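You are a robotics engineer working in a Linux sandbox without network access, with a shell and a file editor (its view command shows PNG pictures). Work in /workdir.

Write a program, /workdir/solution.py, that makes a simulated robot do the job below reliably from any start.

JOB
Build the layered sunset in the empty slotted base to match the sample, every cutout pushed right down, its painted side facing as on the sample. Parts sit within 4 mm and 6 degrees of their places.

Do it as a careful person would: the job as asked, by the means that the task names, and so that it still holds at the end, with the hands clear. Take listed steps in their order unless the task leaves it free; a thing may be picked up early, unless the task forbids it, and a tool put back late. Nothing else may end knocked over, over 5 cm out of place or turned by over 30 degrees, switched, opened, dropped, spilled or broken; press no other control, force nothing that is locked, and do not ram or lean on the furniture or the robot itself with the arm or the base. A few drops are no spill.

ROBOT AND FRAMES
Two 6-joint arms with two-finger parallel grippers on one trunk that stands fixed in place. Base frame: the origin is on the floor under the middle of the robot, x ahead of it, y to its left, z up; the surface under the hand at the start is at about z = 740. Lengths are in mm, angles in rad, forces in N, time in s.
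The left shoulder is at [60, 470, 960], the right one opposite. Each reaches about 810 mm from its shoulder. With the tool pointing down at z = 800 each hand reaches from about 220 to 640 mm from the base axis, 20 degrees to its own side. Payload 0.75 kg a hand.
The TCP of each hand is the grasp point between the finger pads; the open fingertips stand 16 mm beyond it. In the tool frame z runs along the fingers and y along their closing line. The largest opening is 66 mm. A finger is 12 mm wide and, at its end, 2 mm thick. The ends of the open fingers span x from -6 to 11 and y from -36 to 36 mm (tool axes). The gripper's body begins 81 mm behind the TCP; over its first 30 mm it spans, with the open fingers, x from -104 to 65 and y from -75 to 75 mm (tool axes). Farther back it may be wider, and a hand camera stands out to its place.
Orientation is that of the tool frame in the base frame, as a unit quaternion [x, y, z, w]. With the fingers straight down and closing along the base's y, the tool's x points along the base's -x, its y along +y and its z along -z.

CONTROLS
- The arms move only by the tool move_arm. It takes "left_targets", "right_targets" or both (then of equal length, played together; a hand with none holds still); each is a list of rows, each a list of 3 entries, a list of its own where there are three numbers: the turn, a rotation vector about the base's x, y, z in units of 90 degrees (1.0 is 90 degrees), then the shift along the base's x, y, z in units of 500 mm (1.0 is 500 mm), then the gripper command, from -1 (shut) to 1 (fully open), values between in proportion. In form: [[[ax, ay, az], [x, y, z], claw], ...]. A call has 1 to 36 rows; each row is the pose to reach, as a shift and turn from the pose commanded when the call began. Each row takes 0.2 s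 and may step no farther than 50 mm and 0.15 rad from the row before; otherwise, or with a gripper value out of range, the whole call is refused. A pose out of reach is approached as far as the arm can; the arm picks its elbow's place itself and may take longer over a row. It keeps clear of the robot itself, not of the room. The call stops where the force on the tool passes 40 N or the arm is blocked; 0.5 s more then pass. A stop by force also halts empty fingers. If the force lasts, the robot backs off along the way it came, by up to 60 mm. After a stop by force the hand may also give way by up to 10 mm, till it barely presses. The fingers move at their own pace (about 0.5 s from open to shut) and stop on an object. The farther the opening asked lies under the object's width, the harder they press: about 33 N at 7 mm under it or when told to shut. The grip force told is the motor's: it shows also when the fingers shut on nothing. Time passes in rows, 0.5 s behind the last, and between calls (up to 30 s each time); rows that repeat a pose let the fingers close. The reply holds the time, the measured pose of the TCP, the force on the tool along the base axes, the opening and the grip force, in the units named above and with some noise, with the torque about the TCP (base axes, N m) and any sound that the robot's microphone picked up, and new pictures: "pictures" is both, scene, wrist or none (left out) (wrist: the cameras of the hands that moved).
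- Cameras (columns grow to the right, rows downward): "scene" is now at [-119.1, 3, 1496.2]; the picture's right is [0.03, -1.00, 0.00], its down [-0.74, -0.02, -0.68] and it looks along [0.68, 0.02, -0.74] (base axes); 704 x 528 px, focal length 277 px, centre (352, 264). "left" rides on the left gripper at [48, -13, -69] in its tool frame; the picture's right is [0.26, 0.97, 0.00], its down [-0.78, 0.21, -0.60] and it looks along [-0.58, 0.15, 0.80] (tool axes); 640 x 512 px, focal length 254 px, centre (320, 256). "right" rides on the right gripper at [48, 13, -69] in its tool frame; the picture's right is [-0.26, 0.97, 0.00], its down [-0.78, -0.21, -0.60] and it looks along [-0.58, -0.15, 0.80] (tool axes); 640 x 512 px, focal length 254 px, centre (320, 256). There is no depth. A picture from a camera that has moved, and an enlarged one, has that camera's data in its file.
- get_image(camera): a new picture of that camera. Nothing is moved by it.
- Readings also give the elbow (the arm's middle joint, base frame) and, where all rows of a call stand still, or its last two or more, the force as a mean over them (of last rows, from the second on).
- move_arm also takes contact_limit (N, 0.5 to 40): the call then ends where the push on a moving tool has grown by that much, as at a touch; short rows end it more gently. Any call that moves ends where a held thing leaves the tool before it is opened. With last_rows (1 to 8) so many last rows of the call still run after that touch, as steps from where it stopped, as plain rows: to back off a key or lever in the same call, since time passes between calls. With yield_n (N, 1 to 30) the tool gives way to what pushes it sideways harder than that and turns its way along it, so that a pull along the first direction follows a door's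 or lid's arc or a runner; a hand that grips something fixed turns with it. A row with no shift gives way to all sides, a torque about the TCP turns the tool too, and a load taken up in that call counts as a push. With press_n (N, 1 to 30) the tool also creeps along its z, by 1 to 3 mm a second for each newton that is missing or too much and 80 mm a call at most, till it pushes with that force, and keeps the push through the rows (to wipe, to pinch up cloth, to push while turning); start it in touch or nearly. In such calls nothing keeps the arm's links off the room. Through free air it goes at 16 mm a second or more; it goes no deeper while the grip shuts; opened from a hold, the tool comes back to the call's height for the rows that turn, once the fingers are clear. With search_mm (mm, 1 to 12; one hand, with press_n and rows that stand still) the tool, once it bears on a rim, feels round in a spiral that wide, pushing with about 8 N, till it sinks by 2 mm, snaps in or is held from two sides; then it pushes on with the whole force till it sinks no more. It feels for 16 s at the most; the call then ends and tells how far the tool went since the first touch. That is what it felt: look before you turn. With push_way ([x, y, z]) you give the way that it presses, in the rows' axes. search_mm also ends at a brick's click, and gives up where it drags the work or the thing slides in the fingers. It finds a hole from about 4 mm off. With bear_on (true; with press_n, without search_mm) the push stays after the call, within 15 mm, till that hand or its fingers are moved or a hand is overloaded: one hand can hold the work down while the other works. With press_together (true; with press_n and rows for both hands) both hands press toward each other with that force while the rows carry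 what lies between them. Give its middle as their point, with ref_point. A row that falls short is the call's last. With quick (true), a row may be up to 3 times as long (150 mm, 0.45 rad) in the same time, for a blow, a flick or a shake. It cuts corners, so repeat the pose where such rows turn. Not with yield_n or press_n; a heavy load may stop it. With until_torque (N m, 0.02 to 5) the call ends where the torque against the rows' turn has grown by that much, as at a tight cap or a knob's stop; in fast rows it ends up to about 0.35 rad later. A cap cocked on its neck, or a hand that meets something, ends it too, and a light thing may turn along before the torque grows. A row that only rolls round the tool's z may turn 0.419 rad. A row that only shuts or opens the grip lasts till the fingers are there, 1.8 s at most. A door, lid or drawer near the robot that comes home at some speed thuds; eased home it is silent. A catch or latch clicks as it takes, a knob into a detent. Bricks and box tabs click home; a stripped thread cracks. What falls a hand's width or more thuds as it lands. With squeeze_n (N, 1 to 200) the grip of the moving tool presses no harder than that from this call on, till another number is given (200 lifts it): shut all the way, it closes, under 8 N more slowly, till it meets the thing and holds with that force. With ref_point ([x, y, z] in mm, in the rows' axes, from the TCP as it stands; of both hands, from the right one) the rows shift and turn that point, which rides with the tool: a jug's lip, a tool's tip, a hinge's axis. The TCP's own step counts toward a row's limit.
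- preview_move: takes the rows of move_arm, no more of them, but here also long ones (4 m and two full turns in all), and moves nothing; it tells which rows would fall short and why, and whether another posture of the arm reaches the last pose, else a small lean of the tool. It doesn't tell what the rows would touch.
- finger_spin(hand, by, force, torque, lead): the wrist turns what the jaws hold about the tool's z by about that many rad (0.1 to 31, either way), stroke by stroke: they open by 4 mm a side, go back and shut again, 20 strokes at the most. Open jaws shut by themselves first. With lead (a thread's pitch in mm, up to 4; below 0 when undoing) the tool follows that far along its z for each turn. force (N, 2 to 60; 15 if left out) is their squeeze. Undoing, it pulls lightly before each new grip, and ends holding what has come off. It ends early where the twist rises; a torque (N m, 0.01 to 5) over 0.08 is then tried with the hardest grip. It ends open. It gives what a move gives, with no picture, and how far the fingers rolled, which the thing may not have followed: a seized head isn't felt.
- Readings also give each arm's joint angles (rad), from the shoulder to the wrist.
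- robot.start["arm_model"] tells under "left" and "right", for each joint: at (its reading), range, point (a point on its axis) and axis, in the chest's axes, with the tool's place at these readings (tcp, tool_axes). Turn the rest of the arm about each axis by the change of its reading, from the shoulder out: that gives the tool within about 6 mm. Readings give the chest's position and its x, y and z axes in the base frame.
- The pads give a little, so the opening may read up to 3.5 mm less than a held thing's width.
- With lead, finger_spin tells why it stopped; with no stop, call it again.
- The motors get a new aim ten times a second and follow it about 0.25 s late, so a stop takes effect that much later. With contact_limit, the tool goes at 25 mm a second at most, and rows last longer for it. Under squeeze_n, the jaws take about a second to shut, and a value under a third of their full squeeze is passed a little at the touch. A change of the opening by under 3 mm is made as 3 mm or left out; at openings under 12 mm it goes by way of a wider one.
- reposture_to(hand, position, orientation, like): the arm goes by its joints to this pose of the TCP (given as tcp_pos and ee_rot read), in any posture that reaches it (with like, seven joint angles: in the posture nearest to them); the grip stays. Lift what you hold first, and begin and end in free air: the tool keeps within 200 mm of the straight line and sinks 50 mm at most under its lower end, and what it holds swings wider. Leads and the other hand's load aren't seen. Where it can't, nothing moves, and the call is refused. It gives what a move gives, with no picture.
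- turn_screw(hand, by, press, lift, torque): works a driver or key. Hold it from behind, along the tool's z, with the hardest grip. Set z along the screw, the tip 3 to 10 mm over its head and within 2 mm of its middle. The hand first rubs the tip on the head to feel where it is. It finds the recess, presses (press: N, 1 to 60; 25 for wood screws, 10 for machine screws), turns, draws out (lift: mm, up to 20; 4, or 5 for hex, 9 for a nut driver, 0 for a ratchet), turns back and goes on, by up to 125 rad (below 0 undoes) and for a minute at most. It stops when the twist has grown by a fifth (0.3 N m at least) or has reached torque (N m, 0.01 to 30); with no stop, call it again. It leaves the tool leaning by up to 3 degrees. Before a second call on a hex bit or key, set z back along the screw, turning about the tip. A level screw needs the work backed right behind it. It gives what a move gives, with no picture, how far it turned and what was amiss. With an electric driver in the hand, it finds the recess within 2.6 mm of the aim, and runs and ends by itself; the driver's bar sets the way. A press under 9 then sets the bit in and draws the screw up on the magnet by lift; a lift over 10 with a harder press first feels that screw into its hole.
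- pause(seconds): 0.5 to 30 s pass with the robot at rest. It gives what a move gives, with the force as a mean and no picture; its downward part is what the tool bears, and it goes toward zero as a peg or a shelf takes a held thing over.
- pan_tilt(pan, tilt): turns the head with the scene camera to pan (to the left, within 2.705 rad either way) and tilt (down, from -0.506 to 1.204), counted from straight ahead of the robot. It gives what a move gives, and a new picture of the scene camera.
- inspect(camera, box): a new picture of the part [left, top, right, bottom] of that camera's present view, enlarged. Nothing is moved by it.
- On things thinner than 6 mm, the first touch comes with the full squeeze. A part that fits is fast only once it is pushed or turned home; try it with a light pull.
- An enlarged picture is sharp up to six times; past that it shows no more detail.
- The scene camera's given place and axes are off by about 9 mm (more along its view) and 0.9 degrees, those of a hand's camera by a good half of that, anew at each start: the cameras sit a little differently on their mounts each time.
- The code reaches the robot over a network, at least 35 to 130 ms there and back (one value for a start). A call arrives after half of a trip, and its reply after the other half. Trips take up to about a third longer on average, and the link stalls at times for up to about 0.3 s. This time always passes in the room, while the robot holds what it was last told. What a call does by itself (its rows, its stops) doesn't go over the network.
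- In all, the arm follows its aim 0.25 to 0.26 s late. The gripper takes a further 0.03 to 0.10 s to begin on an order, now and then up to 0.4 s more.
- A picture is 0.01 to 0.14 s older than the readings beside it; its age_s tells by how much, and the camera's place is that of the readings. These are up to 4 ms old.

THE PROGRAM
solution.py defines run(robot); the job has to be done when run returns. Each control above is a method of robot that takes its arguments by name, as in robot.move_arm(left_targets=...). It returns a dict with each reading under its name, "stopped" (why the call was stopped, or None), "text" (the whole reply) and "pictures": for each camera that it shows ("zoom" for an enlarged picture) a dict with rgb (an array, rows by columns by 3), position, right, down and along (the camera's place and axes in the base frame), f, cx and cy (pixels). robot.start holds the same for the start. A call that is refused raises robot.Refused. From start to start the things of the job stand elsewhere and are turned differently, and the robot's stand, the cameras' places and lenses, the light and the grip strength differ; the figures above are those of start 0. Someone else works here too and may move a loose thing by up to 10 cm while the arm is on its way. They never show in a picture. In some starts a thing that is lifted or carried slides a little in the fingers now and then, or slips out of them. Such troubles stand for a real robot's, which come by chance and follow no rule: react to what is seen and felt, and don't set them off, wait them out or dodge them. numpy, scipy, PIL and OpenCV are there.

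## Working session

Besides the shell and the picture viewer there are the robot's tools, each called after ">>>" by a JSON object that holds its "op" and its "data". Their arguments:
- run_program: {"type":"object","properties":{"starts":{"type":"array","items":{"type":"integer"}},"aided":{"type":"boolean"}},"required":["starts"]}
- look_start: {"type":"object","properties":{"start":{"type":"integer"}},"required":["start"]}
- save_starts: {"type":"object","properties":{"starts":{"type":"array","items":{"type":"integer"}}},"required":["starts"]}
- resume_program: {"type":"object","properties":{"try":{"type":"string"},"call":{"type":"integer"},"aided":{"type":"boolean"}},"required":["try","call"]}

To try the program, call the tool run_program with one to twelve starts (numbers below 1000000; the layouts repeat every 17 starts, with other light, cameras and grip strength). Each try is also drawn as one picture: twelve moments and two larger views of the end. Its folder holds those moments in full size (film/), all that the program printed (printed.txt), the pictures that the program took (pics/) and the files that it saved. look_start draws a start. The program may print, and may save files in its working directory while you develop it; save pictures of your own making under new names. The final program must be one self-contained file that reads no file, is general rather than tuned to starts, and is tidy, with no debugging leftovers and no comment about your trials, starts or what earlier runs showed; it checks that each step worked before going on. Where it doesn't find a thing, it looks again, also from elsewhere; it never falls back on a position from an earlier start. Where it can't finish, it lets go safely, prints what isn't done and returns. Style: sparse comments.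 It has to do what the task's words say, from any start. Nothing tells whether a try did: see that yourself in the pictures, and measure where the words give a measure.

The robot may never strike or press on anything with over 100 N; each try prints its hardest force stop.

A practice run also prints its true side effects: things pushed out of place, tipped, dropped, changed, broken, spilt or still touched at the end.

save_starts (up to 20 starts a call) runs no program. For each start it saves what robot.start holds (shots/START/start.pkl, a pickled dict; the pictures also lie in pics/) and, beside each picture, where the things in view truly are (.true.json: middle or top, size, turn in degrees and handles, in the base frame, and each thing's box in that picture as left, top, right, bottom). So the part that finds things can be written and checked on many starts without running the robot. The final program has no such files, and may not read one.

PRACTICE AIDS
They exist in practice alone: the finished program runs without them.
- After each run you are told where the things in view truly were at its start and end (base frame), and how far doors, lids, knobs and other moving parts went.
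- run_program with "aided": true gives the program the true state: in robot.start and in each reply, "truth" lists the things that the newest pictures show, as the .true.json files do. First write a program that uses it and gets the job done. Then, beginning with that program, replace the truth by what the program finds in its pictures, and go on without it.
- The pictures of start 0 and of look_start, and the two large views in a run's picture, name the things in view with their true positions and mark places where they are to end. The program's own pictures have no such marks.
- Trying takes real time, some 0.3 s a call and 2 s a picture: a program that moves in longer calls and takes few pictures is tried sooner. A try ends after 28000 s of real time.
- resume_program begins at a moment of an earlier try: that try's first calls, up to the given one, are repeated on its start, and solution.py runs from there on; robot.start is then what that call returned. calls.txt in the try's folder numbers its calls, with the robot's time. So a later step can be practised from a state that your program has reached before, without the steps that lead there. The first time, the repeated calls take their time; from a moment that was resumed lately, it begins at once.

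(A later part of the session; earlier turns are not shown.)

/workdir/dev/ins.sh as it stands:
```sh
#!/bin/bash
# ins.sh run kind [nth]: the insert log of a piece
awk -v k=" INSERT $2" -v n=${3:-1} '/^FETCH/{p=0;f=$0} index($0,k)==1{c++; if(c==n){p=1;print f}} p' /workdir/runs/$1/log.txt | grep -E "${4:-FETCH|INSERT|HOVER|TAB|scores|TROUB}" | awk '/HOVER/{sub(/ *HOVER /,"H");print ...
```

```bash
cd /workdir; grep -n FINGERS runs/021_start0/log.txt runs/020_start0/log.txt; dev/ins.sh 021_start0 sailboat | awk 'NR<8 || /TAB \[/' | tail -14; grep -n -A12 "FETCH sailboat" runs/021_start0/log.txt | cut -c1-150
```

```text
runs/021_start0/log.txt:12:FINGERS 0.91 [-1.6  2.4 -1.6  0.4  0.1 -0.1]
runs/021_start0/log.txt:22:FINGERS 0.86 [ 6.1 -1.8 -2.7 -0.2  0.2 -0.1]
runs/020_start0/log.txt:12:FINGERS 0.90 [-1.6  2.4 -1.6  0.4  0.  -0. ]
runs/020_start0/log.txt:22:FINGERS 0.86 [ 6.1 -1.8 -2.7 -0.2  0.2 -0.1]
 #368 TAB [[-4.7, 2.6, -0.7]] [-0.4 0.1 0.1] w 5.5 F [1.3, 1.2, 12.5] s 0.54 0.55 [ 0. -0. 0.3 0.1 0.1 0. ]
 #369 TAB [[-1.7, 2.2, -0.8]] [1.6 0.4 0.4] w 5.3 F [0.7, 3.5, 1.3] s 0.54 0.58 [ 0.2 -0.1 1.1 0.1 -0. -0. ]
 #370 TAB [[-0.4, 1.2, 17.2]] [-0.1 -0.1 -0.3] w 5.3 F [-0.1, -0.8, -2.9] s 0.51 0.56 [ 0. -0. 0.8 0.2 0.2 -0. ]
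 #374 TAB [[-3.9, 1.3, -0.8]] [-0. 0.1 0.1] w 5.3 F [-4.5, -4.4, 8.9] s 0.50 0.52 [-0. 0. 0.5 0.1 0.2 -0. ]
 #375 TAB [[-3.7, 2.1, -0.9]] [0.8 0.3 0.7] w 5.3 F [-4.8, -2.4, 6.2] s 0.53 0.57 [ 0.1 -0.1 1. 0.1 0.1 -0. ]
 #376 TAB [[-1.9, 1.0, 16.4]] [ 0.2 -0.2 0. ] w 5.3 F [-1.0, 0.4, -2.1] s 0.54 0.55 [ 0.1 -0.1 0.9 0.1 0. -0.1]
 #378 TAB [[-2.8, 1.3, -1.0]] [-0.2 0.1 0.1] w 5.3 F [0.3, 0.2, 12.1] s 0.53 0.55 [ 0.1 -0.1 0.6 -0. 0. -0. ]
 #379 TAB [[-2.9, 1.4, -1.0]] [0.2 0.4 0.1] w 5.5 F [-4.1, -7.7, 9.8] s 0.51 0.55 [ 0.1 -0.2 0.7 -0.1 0. 0.1]
 #380 TAB [[-0.3, 0.3, 14.9]] [ 0.6 -0.2 0.1] w 5.3 F [-0.2, 0.0, -2.2] s 0.52 0.57 [ 0.1 -0.2 1.3 0. 0.2 -0.1]
 #386 TAB [[-4.6, 2.5, -1.0]] [-0. -0. 0.1] w 5.5 F [1.9, 1.0, 12.5] s 0.53 0.54 [ 0.1 -0.1 0.7 0. 0.1 0. ]
 #387 TAB [[-1.6, 1.1, -1.1]] [1.4 0.1 0.2] w 5.3 F [-1.0, -1.3, 2.4] s 0.51 0.56 [ 0.3 -0.2 1.3 0. -0.2 -0. ]
 #388 TAB [[-1.8, 1.1, 16.7]] [ 0.2 -0.1 -0.2] w 5.3 F [-1.1, -1.0, -1.8] s 0.53 0.56 [ 0.2 -0. 1. 0.2 -0. -0. ]
 #392 TAB [[-0.6, -0.0, -5.4]] [-0.5 -0.4 0.2] w 5.3 F [0.9, -0.8, 2.0] s 0.52 0.55 [ 0.2 -0.1 0.8 0. -0.1 -0. ]
 #393 TAB [[-0.3, 0.2, -15.0]] [-0.4 -0.2 0.3] w 5.5 F [0.6, -0.8, 12.3] s 0.54 0.57 [-0.1 -0.1 1.3 0.1 0.6 -0.1]
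505:FETCH sailboat right hold [ 1.  0. 47.] z [-0.05, 0.0, -1.0] D 450 cpu 48
506-  #239 r n16 miss [-0.3  1.6 -1. ] [ 0  2  0  8 -1 -1] [ 1  1 -1  1 -1 -1] 
507-   #239 sight block 2 0.90 n391 [-0.3 -2.7 -0.4  0.   0.1  0.1]
508-  #240 r n7 miss [3.1 1.1 1.5] [  0   2 -10   1   0  -5] [ 0  1  1  1 -1 -1] 
509-   #240 sight block 2 0.82 n425 [ 0.1 -1.   0.3 -0.   0.   0. ]
510-  #241 r n4 miss [16.   2.1 22.7] [ -3 -30 -36  -4   7   1] [ 0  1  1  1 -1 -1] 
511-   #241 sight block 2 0.79 n379 [0.1 0.3 0.  0.  0.  0. ]
512-  #242 r n3 miss [-4.1 -4.1 -9.1] [-9 15 10  7 -5 -6] [ 0  1  1  1 -1  0] 
513-  #243 r n2 miss [-3.8 -1.1 -5.3] [-2 12  0  3 10 -1] [ 1 -1 -1 -1  1  1] 
514-  #244 r n1 miss [-1.7 -1.1 -1.4] [-1  2  2  0  5 -4] [ 1 -1  0 -1 -1  0] 
515-  #246 r n6 miss [-2.8 -0.1 -2.6] [0 2 6 3 1 2] [ 0 -1 -1  0  1  1] 
516-  #247 r n20 miss [-5.6 -1.9 -3.1] [ 8 -9 25 -1 -4 -2] [ 1  1 -1 -1  1 -1] 
517-   #247 sight base 0.89 n390 [-0.1  0.9 -0.3 -0.1 -0.   0. ]
```

```bash
cd /workdir; ls runs/021_start0/ | grep -E "o(24[89]|25|26|37[89]|39[23])" | tr '\n' ' '; python3 - <<'E'
import cv2,numpy as np,glob
fs=['o248r','o378r','o380r','o393r']
ims=[cv2.resize(cv2.imread(f'/workdir/runs/021_start0/{f}.jpg')[90:290,200:440],None,fx=2.7,fy=2.7,interpolation=cv2.INTER_CUBIC) for f in fs]
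cv2.imwrite('/workdir/pics/a.png',np.vstack([np.hstack(ims[:2]),np.hstack(ims[2:])]))
E
```

```text
o248r.jpg o255r.jpg o259r.jpg o262r.jpg o265r.jpg o268r.jpg o378r.jpg o379r.jpg o392r.jpg o393r.jpg 
```

View /workdir/pics/a.png

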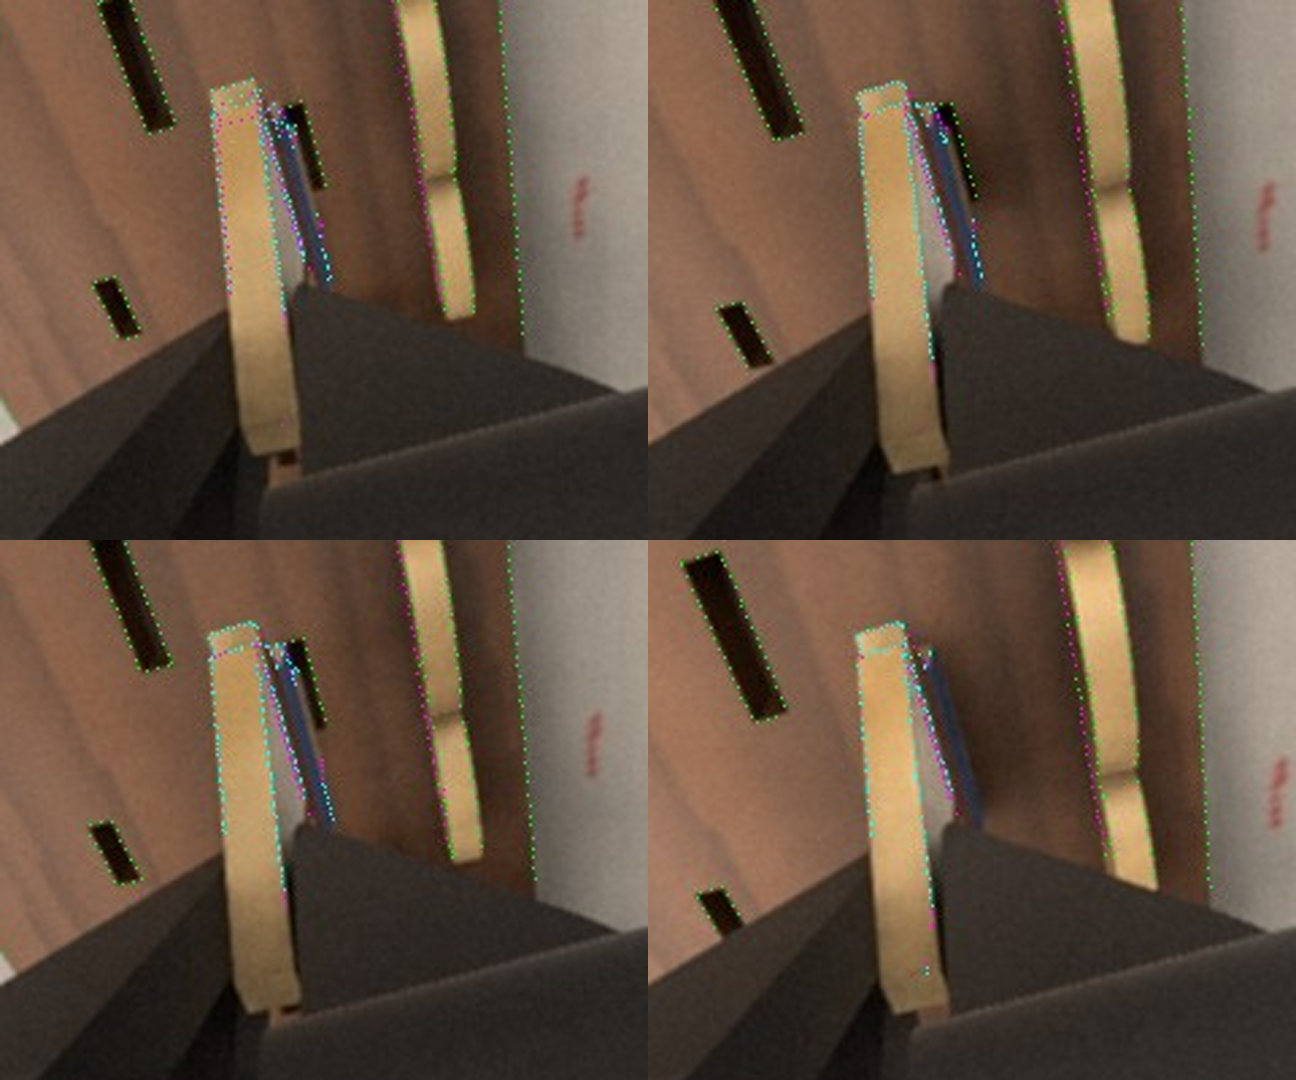

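```bash
cd /workdir/dev; wc -l src/*.py; cat src/a_geom.py src/b_things.py
```

```text
   93 src/a_geom.py
  184 src/b_things.py
  166 src/c_vision.py
   87 src/d_fingers.py
   38 src/e_joints.py
  120 src/f_belief.py
  160 src/g_arm.py
   50 src/h_survey.py
  242 src/i_plan.py
  312 src/j_job.py
 1452 total
"""Builds the layered sunset: finds the base and the drying blocks by their shapes, draws the base
within reach of both arms, and sets each cutout into its slot under the eye of the hand camera.

Every thing has its x along its length, y from its painted front to its back, and z up. The origin
is the middle of a board's top, or of the shoulder on which a cutout stands. Lengths are in mm.
"""
import itertools

import cv2
import numpy as np
from scipy.spatial.transform import Rotation

DEG = np.pi / 180
X, Y, UP = np.eye(3)
SAME = np.eye(4)


def rot(v):
    return Rotation.from_rotvec(v).as_matrix()


def turn_of(R):
    return Rotation.from_matrix(R).as_rotvec()


def pose(R=None, t=(0, 0, 0)):
    T = np.eye(4)
    if R is not None:
        T[:3, :3] = R
    T[:3, 3] = t
    return T


def shift(x, y, z):
    return pose(t=(x, y, z))


def about(axis, angle):
    i, j = (axis + 1) % 3, (axis + 2) % 3
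    T = np.tile(SAME, np.shape(angle) + (1, 1))
    T[..., i, i] = T[..., j, j] = np.cos(angle)
    T[..., j, i], T[..., i, j] = np.sin(angle), -np.sin(angle)
    return T


def flat(spot, z=0.0):
    """Pose(s) on a level, from x, y and yaw."""
    spot = np.asarray(spot, float)
    T = about(2, spot[..., 2])
    T[..., :2, 3], T[..., 2, 3] = spot[..., :2], z
    return T


def yaw_of(T):
    return np.arctan2(T[1, 0], T[0, 0])


def wrap(a):
    return (a + np.pi) % (2 * np.pi) - np.pi


def inv(T):
    return pose(T[:3, :3].T, -T[:3, :3].T @ T[:3, 3])


def place(T, points):
    return np.asarray(points, float) @ np.swapaxes(T[..., :3, :3], -1, -2) + (
        T[..., None, :3, 3] if T.ndim > 2 else T[:3, 3])


def twist(v):
    """Pose(s) from a shift and a rotation vector."""
    v = np.asarray(v, float)
    T = np.zeros(v.shape[:-1] + (4, 4))
    T[..., :3, :3], T[..., :3, 3], T[..., 3, 3] = rot(v[..., 3:]), v[..., :3], 1
    return T


def untwist(T):
    return np.r_[T[:3, 3], turn_of(T[:3, :3])]


def norm(v):
    return np.linalg.norm(v, axis=-1)


def span(half, step):
    n = int(half / step)
    return np.arange(-n, n + 1) * step


def grid(*axes):
    return np.stack(np.meshgrid(*axes, indexing="ij"), -1).reshape(-1, len(axes)).astype(float)
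# ---------------------------------------------------------------- the things

TABLE_Z = 740.0
THICK, TAB_DEPTH, TAPER = 6.0, 14.0, 2.5


class Shape:
    """A solid in a box, with points along its edges and points of known colour."""

    def __init__(self, low, high):
        self.low, self.high = np.array(low, float), np.array(high, float)
        self.edges = np.zeros((0, 15))
        self.colours = []

    def edge(self, a, b, face1, face2, dark=(0, 0, 0)):
        a, b = np.array(a, float), np.array(b, float)
        n = max(1, round(norm(b - a) / 0.8))
        points = a + (b - a) * ((np.arange(n) + 0.5) / n)[:, None]
        rest = np.tile(np.r_[(b - a) / n, face1, face2, dark], (n, 1))
        self.edges = np.r_[self.edges, np.c_[points, rest]]

    def solid(self, points, grow):
        return np.ones(points.shape[:-1], bool)

    def gap(self, points):
        beyond = np.maximum(self.low - points, points - self.high)
        return norm(beyond.clip(0)) + beyond.max(-1).clip(None, 0)

    def skin(self, step):
        """Points on the box's sides and on its face towards z."""
        points = grid(*(np.linspace(a, b, 2 + int((b - a) / step)) for a, b in zip(self.low, self.high)))
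        return points[(points == self.high).any(1) | (points == self.low)[:, :2].any(1)]

    def hides(self, eye, points, grow):
        ray = points - eye
        ray = np.where(abs(ray) < 1e-9, 1e-9, ray)
        a, b = (self.low - grow - eye) / ray, (self.high + grow - eye) / ray
        near, far = np.minimum(a, b).max(1).clip(0), np.maximum(a, b).min(1).clip(None, 1)
        hit = near < far
        t = near[hit, None] + (far - near)[hit, None] * np.linspace(0, 1, 32)
        hit[hit] = self.solid(eye + ray[hit, None] * t[..., None], grow).any(1)
        return hit


class Board(Shape):
    def __init__(self, length, width, height, colour, slots=()):
        x, y = length / 2, width / 2
        super().__init__((-x, -y, -height), (x, y, 0))
        self.top, self.slots = TABLE_Z + height, slots
        for a, b, side in self.sides(0, 0, x, y):
            self.edge(a, b, UP, side)
        for x0, y0, half_x, half_y in slots:
            for a, b, side in self.sides(x0, y0, half_x, half_y):
                self.edge(a, b, UP, UP, -side)
        self.colours = [(*p, 0, colour) for p in grid(np.linspace(8 - x, x - 8, 9), np.linspace(8 - y, y - 8, 5))]

    @staticmethod
    def sides(x0, y0, x, y):
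        c = [(x0 - x, y0 - y, 0), (x0 + x, y0 - y, 0), (x0 + x, y0 + y, 0), (x0 - x, y0 + y, 0)]
        return zip(c, c[1:] + c[:1], (-Y, X, Y, -X))


class Cutout(Shape):
    """body: the outline above the shoulder, from right to left; tabs: (middle, length) of each."""
    CELL = 0.2

    def __init__(self, body, tabs, colours, grips, lines=()):
        self.body, self.tabs, self.grips = np.array(body, float), tabs, grips
        ring = [(x, z, THICK / 2) for x, z in body]
        for x, length in tabs:
            for s in (-1, 1):
                ring += [(x + s * length / 2, 0, THICK / 2), (x + s * length / 2, TAPER - TAB_DEPTH, THICK / 2),
                         (x + s * (length / 2 - 1.5), -TAB_DEPTH, 1.8)][::-s]
        ring = np.array(ring)
        self.outline = ring[:, :2]
        (x0, z0), (x1, z1) = self.outline.min(0), self.outline.max(0)
        super().__init__((x0, -THICK / 2, z0), (x1, THICK / 2, z1))
        way = np.roll(self.outline, -1, 0) - self.outline
        out = np.c_[way[:, 1], 0 * way[:, 0], -way[:, 0]] / norm(way)[:, None]
        for (xa, za, ya), (xb, zb, yb), side, before in zip(ring, np.roll(ring, -1, 0), out, np.roll(out, 1, 0)):
            for s in (-1, 1):
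                self.edge((xa, s * ya, za), (xb, s * yb, zb), s * Y, side)
            if side @ before < np.cos(25 * DEG):
                self.edge((xa, -ya, za), (xa, ya, za), side, before)
        for line in lines:
            for (xa, za), (xb, zb) in zip(line, line[1:]):
                self.edge((xa, -THICK / 2, za), (xb, -THICK / 2, zb), -Y, -Y)
        self.colours = [(x, -THICK / 2, z, colour) for colour, points in colours.items() for x, z in points]
        self.corner = np.array([x0, z0]) - 5
        mask = np.zeros((int((z1 - z0 + 10) / self.CELL), int((x1 - x0 + 10) / self.CELL)), np.uint8)
        cv2.fillPoly(mask, [np.round((self.outline - self.corner) / self.CELL * 16).astype(np.int32)], 1, shift=4)
        self.outside = self.CELL * (cv2.distanceTransform(1 - mask, cv2.DIST_L2, 5)
                                    - cv2.distanceTransform(mask, cv2.DIST_L2, 5))

    def distance(self, x, z):
        rows, cols = self.outside.shape
        return self.outside[np.round((z - self.corner[1]) / self.CELL).astype(int).clip(0, rows - 1),
                            np.round((x - self.corner[0]) / self.CELL).astype(int).clip(0, cols - 1)]

    def solid(self, points, grow):
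        return self.distance(points[..., 0], points[..., 2]) < 2 * grow

    def gap(self, points):
        within = points.clip(self.low - 4, self.high + 4)
        inplane = self.distance(within[..., 0], within[..., 2])
        inplane = np.hypot(inplane.clip(0), norm((points - within)[..., ::2]))
        return np.hypot(inplane, (abs(points[..., 1]) - THICK / 2).clip(0))

    def skin(self, step):
        points = self.edges[:, :3]
        return points[::int(step / 0.8)]


def arc(x, z, a, b, start, end, n):
    return [(x + a * np.cos(t), z + b * np.sin(t)) for t in np.linspace(start, end, n + 1) * DEG]


def mirrored(half):
    return half + [(-x, z) for x, z in half[::-1] if abs(x) > 1e-6]


def on_stem(head):
    stem = [(12, 0), (12, 6), (4, 6)]
    return stem + head + [(-x, z) for x, z in stem[::-1]]


CUTOUTS = {
    "wave": Cutout(
        mirrored([(68, 0)] + arc(51, 11, 17, 10, 0, 165, 11) + [(34, 11)] + arc(17, 11, 17, 10, 15, 165, 10) + [(0, 11)]),
        [(-38, 20), (38, 20)], {"blue": [(x, 8) for x in (-55, -35, -15, 15, 35, 55)]}, [(-17, 8), (17, 8), (-48, 8), (48, 8)]),
    "hill": Cutout(
        arc(0, 0, 54, 40, 0, 180, 22), [(-26, 20), (26, 20)],
        {"green": [(-35, 10), (-15, 20), (0, 8), (15, 20), (35, 10)]}, [(0, 24), (-20, 20), (20, 20)]),
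    "short pine": Cutout(
        mirrored([(10.5, 0), (10.5, 5), (4, 5), (4, 7.8), (17, 7.8), (7.4, 19.8), (13.3, 19.8), (5.7, 31.7), (9.35, 31.7),
                  (0, 52)]),
        [(0, 10)], {"green": [(0, 14), (0, 26)]}, [(0, 22), (0, 32)]),
    "tall pine": Cutout(
        mirrored([(13.5, 0), (13.5, 5), (4, 5), (4, 11.4), (22, 11.4), (9.6, 28.9), (17.2, 28.9), (7.4, 46.4),
                  (12.1, 46.4), (0, 76)]),
        [(0, 14)], {"green": [(0, 18), (0, 34), (0, 50)]}, [(0, 36), (0, 50)]),
    "sailboat": Cutout(
        [(16, 0), (16, 16), (17, 16), (25, 27), (1.8, 27), (1.8, 30), (23, 30), (1.8, 69), (1.8, 70), (-1.8, 70),
         (-1.8, 62), (-20, 30), (-1.8, 30), (-1.8, 27), (-25, 27), (-17, 16), (-16, 16), (-16, 0)],
        [(0, 18)], {"blue": [(-8, 8), (8, 8)]}, [(0, 36), (1, 47)]),
    "lighthouse": Cutout(
        mirrored(arc(0, 0, 22, 13, 0, 57.4, 5) + [(8, 62), (6, 62), (6, 70), (11, 70), (0, 81)]), [(0, 22)],
        {"red": [(0, 16), (0, 40)]}, [(0, 52)]),
    "mountain": Cutout(
        [(118, 0), (118, 22), (115, 22), (72, 64), (46, 38), (30, 52), (6, 30), (-22, 56), (-41, 38.5), (-70, 70),
         (-115, 22), (-118, 22), (-118, 0)], [(-50, 24), (50, 24)],
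        {"purple": [(x, z) for x in (-100, -70, -45, -20, 30, 50, 72, 100) for z in (10, 26)]}, [(-22, 36), (30, 34), (-66, 44), (68, 40)]),
    "sun": Cutout(
        on_stem([(4, 49.5)] + arc(0, 76, 27, 27, -75, 255, 22) + [(-4, 49.5)]), [(0, 16)],
        {"yellow": [(0, 76), (-14, 76), (14, 76), (0, 62), (0, 90)]}, [(0, 80)]),
    "cloud": Cutout(
        on_stem(arc(0, 84, 26, 8, -81, 49, 9) + arc(8, 89, 9, 9, 25, 131, 5) + arc(-8, 91, 11, 11, 45, 165, 6)
                + arc(0, 84, 26, 8, 136.5, 261, 9)), [(0, 12)], {"red": [(0, 40)]}, [(0, 81)]),
    "sky": Cutout(
        arc(0, 0, 120, 150, 0, 180, 22), [(-80, 28), (80, 28)],
        {"purple": arc(0, 0, 113, 141, 10, 170, 6), "red": arc(0, 0, 97, 121, 10, 170, 6),
         "orange": arc(0, 0, 76, 97, 10, 170, 6), "yellow": arc(0, 0, 40, 55, 20, 160, 4)},
        [(0, 125), (-40, 115), (40, 115)], [arc(0, 0, a, b, 0, 180, 22) for a, b in ((106, 132), (88, 110), (62, 84))]),
}
# Where the cutouts stand in the sample, low ones first, and on each of the two drying blocks.
DESIGN = [("wave", 52, -56), ("hill", -66, -28), ("short pine", -46, -56), ("mountain", 0, 0), ("sailboat", 26, -28),
          ("tall pine", -98, -56), ("lighthouse", 92, -28), ("sun", 0, 28), ("cloud", -68, 28), ("cloud", 68, 28),
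          ("sky", 0, 56)]
RACKS = [[("sky", 0, 55), ("lighthouse", -95, 0), ("cloud", -10, 0), ("tall pine", 85, 0), ("hill", -55, -55),
          ("short pine", 80, -55)],
         [("mountain", 0, 55), ("sun", -90, 0), ("sailboat", 0, 0), ("cloud", 90, 0), ("wave", 0, -55)]]


def slots_for(layout, play_x, play_y):
    return [(x + middle, y, length / 2 + play_x, THICK / 2 + play_y)
            for kind, x, y in layout for middle, length in CUTOUTS[kind].tabs]


BASE = Board(260, 146, 24, "wood", slots_for(DESIGN, 0.5, 0.28))
BLOCKS = [Board(260, 150, 20, "grey", slots_for(rack, 1.0, 0.7)) for rack in RACKS]
PLINTH = Board(280, 160, 70, "black")
PLINTH.colours = [(x, -80, z, "black") for x in (-125, -105, 105, 125) for z in (-20, -50)]
PLATE = Shape((-300, -700, 700), (173, 700, 819))
TABLE = Shape((0, -900, 600), (1200, 900, TABLE_Z))
```

```bash
cd /workdir/dev; cat src/c_vision.py src/d_fingers.py src/e_joints.py
```

```text
# ---------------------------------------------------------------- seeing

GAMMA = 1.8


def sample(image, uv):
    return cv2.remap(image, uv[..., 0].astype(np.float32), uv[..., 1].astype(np.float32), cv2.INTER_LINEAR,
                     borderMode=cv2.BORDER_REPLICATE)


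def tone(light):
    """Edges are weighed in this scale, but placed in that of the light itself, which is what a lens blurs."""
    value = light ** (1 / GAMMA)
    return (np.log(value + 0.3) + value) / 2


def uncovered(eye, points, items, own):
    """Which points no item hides; the first so many items are those that the points lie on."""
    keep = np.ones(len(points), bool)
    for k, (shape, T) in enumerate(items):
        back = inv(T)
        keep[keep] = ~shape.hides(place(back, eye), place(back, points[keep]), -0.15 if k < own else 1.0)
    return keep


class Fit:
    def __init__(self, T, share=0.0, count=0, info=None, score=0.0):
        self.T, self.share, self.count, self.info, self.score = T, share, count, info, score


class View:
    """A picture. Poses in its methods lead from a model, a list of (shape, pose), to the camera."""

    def __init__(self, picture):
        self.rgb = picture["rgb"].astype(np.float32)
        self.f = float(picture["f"])
        self.centre = np.array([picture["cx"], picture["cy"]], float) - 0.5
        axes = np.array([picture["right"], picture["down"], picture["along"]], float).T
        self.camera = pose(Rotation.from_matrix(axes).as_matrix(), picture["position"])
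        self.size = np.array(self.rgb.shape[1::-1])
        self.free = np.ones(self.rgb.shape[:2], np.uint8)
        self.light = cv2.GaussianBlur((self.rgb / (self.rgb.mean() + 5)) ** GAMMA, (0, 0), 0.7)
        self.maps = {}

    def pixel(self, points):
        return points[..., :2] / points[..., 2:].clip(5) * self.f + self.centre

    def open_at(self, uv, border=3):
        inside = ((uv > border) & (uv < self.size - 1 - border)).all(-1)
        u, v = np.moveaxis(np.where(inside[..., None], uv + 0.5, 0).astype(int), -1, 0)
        return inside & (self.free[v, u] > 0)

    def edges(self, model, T, others=(), step=4.0, border=3):
        """The model's edge points that this view should show, their normals in it, and their darker side."""
        eye = inv(T)[:3, 3]
        e = np.concatenate([(s.edges.reshape(-1, 5, 3) @ M[:3, :3].T) + np.outer([1, 0, 0, 0, 0], M[:3, 3])
                            for s, M in model])
        sight = eye - e[:, 0]
        e = e[((e[:, 2] * sight).sum(1) > 0) | ((e[:, 3] * sight).sum(1) > 0)]
        seen = place(T, e[:, 0])
        uv = self.pixel(seen)
        way = self.pixel(place(T, e[:, 0] + e[:, 1])) - uv
        length = norm(way) * (self.open_at(uv, border) if border > 0 else 1) * (seen[:, 2] > 15)
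        keep = np.diff(np.floor(np.cumsum(length) / step), prepend=0) > 0
        keep[keep] = uncovered(eye, e[keep, 0], list(model) + list(others), len(model))
        e, uv, way = e[keep], uv[keep], way[keep]
        normal = np.c_[-way[:, 1], way[:, 0]] / norm(way)[:, None]
        side = ((self.pixel(place(T, e[:, 0] + e[:, 4])) - uv) * normal).sum(1)
        return e[:, 0], normal, np.sign(side.round(6))

    def find_edges(self, uv, normal, dark, reach):
        """Offset of the best edge near each point along its normal, and whether there is one."""
        s = np.arange(-reach - 1.5, reach + 1.6, 0.5)
        line = uv[:, None] + normal[:, None] * s[:, None]
        beside = np.c_[normal[:, 1], -normal[:, 0]][:, None]
        light = sum(sample(self.light, line + beside * k) for k in (-1.2, 0, 1.2)) / 3
        slope, contrast = (p[:, 2:] - p[:, :-2] for p in (light, tone(light)))
        size = norm(slope) * (slope.sum(2) * dark[:, None] <= 0) * self.open_at(line[:, 1:-1], 1)
        a, b, c, contrast = size[:, :-2], size[:, 1:-1], size[:, 2:], norm(contrast[:, 1:-1])
        peak = (b >= a) & (b > c) & (contrast > 0.02) & (a > 0) & (c > 0)
        at = s[2:-2] + 0.25 * (a - c) / np.minimum(a - 2 * b + c, -1e-9) * peak
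        worth = peak * contrast / (contrast + 0.1) * np.exp(-0.7 * (at / reach) ** 2)
        best = np.arange(len(uv)), worth.argmax(1)
        return at[best], worth[best] > 0, contrast[best] / (contrast[best] + 0.06)

    def refine(self, model, T, prior, info, others=(), reaches=(5, 3, 2, 1.5), step=4.0):
        """Lays the model's edges on the picture's. info is the certainty of the prior, in the model's axes."""
        fit = Fit(T)
        for reach in reaches:
            points, normal, dark = self.edges(model, T, others, step)
            if len(points) < 8:
                return Fit(T)
            uv = self.pixel(place(T, points))
            offset, found, strength = self.find_edges(uv, normal, dark, reach)
            goal = uv + normal * offset[:, None]
            for scale in (0.6, 0.45, 0.33, 0.33):
                seen = place(T, points)
                miss = ((goal - self.pixel(seen)) * normal).sum(1)
                pull = np.c_[normal, -(normal * seen[:, :2]).sum(1) / seen[:, 2]] * self.f / seen[:, 2:] @ T[:3, :3]
                J = np.c_[pull, np.cross(points, pull)]
                weight = found * strength / (1 + (miss / (scale * reach)) ** 2) ** 2 / max(1.0, reach / 1.5) ** 2
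                own = J.T @ (J * weight[:, None])
                T = T @ twist(np.linalg.solve(own + info, J.T @ (weight * miss) + info @ untwist(inv(T) @ prior)))
            close = found & (abs(miss) < 0.8)
            fit = Fit(T, close.mean(), close.sum(), own, (found * strength * np.exp(-(miss / 0.7) ** 2)).mean())
        return fit

    def edge_maps(self, blur):
        """For eight directions, how near each pixel is to an edge with that normal."""
        if blur not in self.maps:
            smooth = cv2.GaussianBlur(tone(self.light), (0, 0), 0.8)
            gx, gy = (cv2.Sobel(smooth, -1, dx, 1 - dx, scale=0.125) for dx in (1, 0))
            xx, xy, yy = (gx * gx).sum(2), (gx * gy).sum(2), (gy * gy).sum(2)
            size, angle = np.sqrt(xx + yy), np.arctan2(2 * xy, xx - yy)
            size = (size - 0.012).clip(0)
            size *= self.free / (size + 0.04)
            disc = cv2.getStructuringElement(cv2.MORPH_ELLIPSE, (2 * blur - 1,) * 2)
            maps = np.array([cv2.GaussianBlur(cv2.dilate(size * np.cos(angle - k * np.pi / 4).clip(0) ** 2, disc),
                                              (0, 0), 0.7 * blur) for k in range(8)], np.float32)
            maps = (maps - 0.5 * maps.mean(0)) * self.free + 0.12 * (1 - self.free)
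            self.maps[blur] = np.pad(maps.astype(np.float32), ((0, 0), (1, 1), (1, 1)), constant_values=0.12)
        return self.maps[blur]

    def rate(self, maps, layer, points, poses):
        """Mean of the padded maps over the points, for each pose."""
        rows, cols = maps.shape[1:]
        K = np.array([[self.f, 0, self.centre[0] + 1.5], [0, self.f, self.centre[1] + 1.5], [0, 0, 1]])
        P, points = (K @ poses[:, :3]).astype(np.float32), np.c_[points, np.ones(len(points))].T.astype(np.float32)
        scores = []
        for k in range(0, len(P), 1000):
            u, v, w = np.moveaxis(P[k:k + 1000] @ points, 1, 0)
            w = w.clip(5)
            cell = (v / w).clip(0, rows - 1).astype(np.int32) * cols + (u / w).clip(0, cols - 1).astype(np.int32)
            scores.append(maps.ravel()[cell + layer * rows * cols].mean(1))
        return np.concatenate(scores)

    def scores(self, model, prior, moves, others=(), blur=3):
        """How well the model's edges match after each of the moves (rows for twist), and where that puts them."""
        points, normal, _ = self.edges(model, prior, others, 3.0)
        if len(points) < 8:
            return np.zeros(len(moves)), np.zeros((len(moves), 1, 2))
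        some = slice(None, None, 1 + len(points) // 260)
        layer = np.round(np.arctan2(normal[:, 1], normal[:, 0]) * 8 / np.pi).astype(int) % 8
        poses = prior @ twist(moves)
        return (self.rate(self.edge_maps(blur), layer[some], points[some], poses),
                self.pixel(place(poses, points[::1 + len(points) // 8])))

    def search(self, model, prior, info, moves, others=(), blur=3, tries=4):
        """The best fit from among the prior and the prior after each of the moves."""
        scores, marks = self.scores(model, prior, moves, others, blur)
        starts = [prior]
        for _ in range(tries):
            best = scores.argmax()
            starts.append(prior @ twist(moves[best]))
            scores[norm(marks - marks[best]).max(1) < 2.5 * blur] = -1
        reaches = (2.2 * blur, 1.5 * blur, 3, 2, 1.5)
        best = max((self.refine(model, T, prior, info, others, reaches, 6.0) for T in starts), key=lambda f: f.score)
        return self.refine(model, best.T, prior, info, others, (2, 1.5))


def certainty(*sigmas):
    return np.diag(np.array(sigmas, float) ** -2)


def stand(layout):
    return [(CUTOUTS[kind], shift(x, y, 0)) for kind, x, y in layout]
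# ---------------------------------------------------------------- the fingers
# The tip frame has the tool's axes and lies midway between the ends of the fingers.

TIP = shift(4.6, 0, 16)


def finger_corners(back, opening, side):
    """Corners of a finger's section so far behind its end: near and far from the camera, inner and outer."""
    near, far = 5 + 0.201 * back, -4.97 - 0.36 * back
    inner, outer = opening / 2 + 0.12 + 0.1 * back, opening / 2 + 2.02 + 0.438 * back
    return np.array([(x, side * y, -back) for x in (near, far) for y in (inner, outer)])


def finger_model(opening):
    shape = Shape((0, 0, 900), (1, 1, 901))
    for side in (-1, 1):
        end, start, middle, root = (finger_corners(back, opening, side) for back in (0, 1, 30, 50))
        shape.edge(start[1], middle[1], -UP, -UP, (-1, -0.2 * side, 0))
        shape.edge(start[2], root[2], -UP, -UP, (0.3, side, 0))
        shape.edge(end[0] - 1.5 * X, end[2] + 1.5 * X, -UP, -UP, (0, side, -0.3))
    return [(shape, SAME)]


def mask_fingers(view, tip, opening):
    """Marks what the fingers hide; tip leads from the tip frame to the camera."""
    for side in (-1, 1):
        blade = np.concatenate([finger_corners(back, opening, side) for back in range(0, 100, 3)])
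        bulge = np.concatenate([finger_corners(back, opening, side) + (back - 45) * 0.27 * X
                                for back in range(45, 100, 3)])
        for points in (blade, bulge):
            seen = place(tip, points)
            hull = cv2.convexHull(view.pixel(seen[seen[:, 2] > 5]).round().astype(np.int32))
            cv2.fillConvexPoly(view.free, hull, 0)
    view.free = cv2.erode(view.free, np.ones((3, 3), np.uint8), iterations=round(view.f / 127))


def locate_fingers(shots, nominal):
    """Where the tip frame lies before the camera, from (view, opening) pairs; and how well it fits."""
    info = certainty(5, 5, 7, 0.01, 0.01, 0.01)
    moves = np.c_[grid(span(13, 1), span(13, 1), span(24, 1.5)) @ nominal[:3, :3], np.zeros((27 * 27 * 33, 3))]
    models = [finger_model(opening) for _, opening in shots]
    scores = sum(view.scores(model, nominal, moves, blur=2)[0] for (view, _), model in zip(shots, models))
    best = Fit(nominal)
    for _ in range(4):
        move = moves[scores.argmax()]
        scores[norm(moves - move) < 4] = -9
        T = nominal @ twist(move)
        for reach in (4, 3, 2, 1.5, 1.5):
            fits = [view.refine(model, T, T, 3 * info, reaches=(reach,), step=3.0) for (view, _), model in zip(shots, models)]
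            good = [f for f in fits if f.count]
            pull = sum((f.info + 3 * info) @ untwist(inv(T) @ f.T) for f in good) + info @ untwist(inv(T) @ nominal)
            T = T @ twist(np.linalg.solve(sum(f.info for f in good) + info, pull))
        fit = Fit(T, np.mean([f.share for f in fits]), score=sum(f.score for f in fits))
        best = max(best, fit, key=lambda f: f.score)
    return best


def finger_skin(opening):
    points = np.concatenate([finger_corners(back, opening, side) for back in range(0, 97, 6) for side in (-1, 1)])
    points[:, 1] = points[:, 1].clip(-opening / 2 - 29, opening / 2 + 29)
    points[:, 0] = points[:, 0].clip(-35) + (points[:, 0] > 0) * (-points[:, 2] - 45).clip(0, 35) * 0.27
    return np.r_[points, (points[1::4] + points[3::4]) / 2]


def body_boxes(side):
    """The gripper behind the fingers; side is 1 for the left hand and -1 for the right."""
    camera = sorted((0, -28 * side))
    return [Shape((-42, -76, -128), (33, 76, -96)), Shape((-110, -25, -166), (-45, 25, -113)),
            Shape((35, camera[0], -121), (63, camera[1], -82)), Shape((-40, -35, -240), (30, 35, -130))]


def clearance(points, poses, items, enough=25.0):
    """For each item and each of the poses, the least distance from the points to it."""
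    least = np.full((len(items), len(poses)), enough)
    middle = (points.min(0) + points.max(0)) / 2
    radius, points = norm(points - middle).max(), points.astype(np.float32)
    for k, (shape, T) in enumerate(items):
        local = (inv(T) @ poses).astype(np.float32)
        near = shape.gap(place(local, [middle])[:, 0]) < radius + enough
        x, y, z = np.moveaxis(local[near, :3, :3] @ points.T + local[near, :3, 3:], 1, 0)
        low, high = shape.low - enough, shape.high + enough
        close = (z < high[2]) & (y > low[1]) & (y < high[1]) & (x > low[0]) & (x < high[0])
        if close.any():
            gaps = np.full(close.shape, enough)
            gaps[close] = shape.gap(np.c_[x[close], y[close], z[close]])
            least[k, near] = gaps.min(1).clip(None, enough)
    return least
# ---------------------------------------------------------------- an arm's joints
# Waist, shoulder, elbow, forearm roll, wrist, roll. Poses are counted from the shoulder.

UPPER_ARM, BEND, FOREARM, HAND = np.hypot(300, 60), np.arctan2(60, 300), 300.0, 200.0
AXES = (2, 1, 1, 2, 1, 2)
LINKS = np.array([(0, 0, 0), (60, 0, 300), (0, 0, FOREARM), (0, 0, 0), (0, 0, 0), (0, 0, HAND)], float)
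LOWEST, HIGHEST = np.array([-2.9, -1.7, 0.42, -2.9, 0.2, -2.9]), np.array([2.9, 1.15, 3.0, 2.9, 2.12, 2.9])


def frames(q):
    """The frame at the far end of each link; the last is the tool's."""
    chain = [np.eye(4)]
    for k in range(6):
        chain.append(chain[-1] @ about(AXES[k], q[..., k]) @ shift(*LINKS[k]))
    return chain[1:]


def jacobian(q, point):
    chain = frames(q)
    axes = np.array([T[:3, axis] for T, axis in zip(chain, AXES)])
    pivots = np.array([place(T, -link) for T, link in zip(chain, LINKS)])
    return np.c_[np.cross(axes, point - pivots), axes].T


def joints_for(T):
    """Joint angles for tool poses; out of reach, the elbow is straight and so out of its range."""
    x, y, z = np.moveaxis(T[..., :3, 3] - HAND * T[..., :3, 2], -1, 0)
    far = np.sqrt(x * x + y * y + z * z)
    fold = np.arccos(np.clip((far ** 2 - UPPER_ARM ** 2 - FOREARM ** 2) / (2 * UPPER_ARM * FOREARM), -1, 1))
    lift = np.arctan2(FOREARM * np.sin(fold), UPPER_ARM + FOREARM * np.cos(fold))
    waist, shoulder, elbow = np.arctan2(y, x), np.arctan2(np.hypot(x, y), z) - lift - BEND, fold + BEND
    W = about(1, -shoulder - elbow) @ about(2, -waist) @ T
    return np.stack([waist, shoulder, elbow, np.arctan2(W[..., 1, 2], W[..., 0, 2]), np.arccos(W[..., 2, 2].clip(-1, 1)),
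                     np.arctan2(W[..., 2, 1], -W[..., 2, 0])], -1)


def in_range(q):
    return ((q > LOWEST) & (q < HIGHEST)).all(-1)
```

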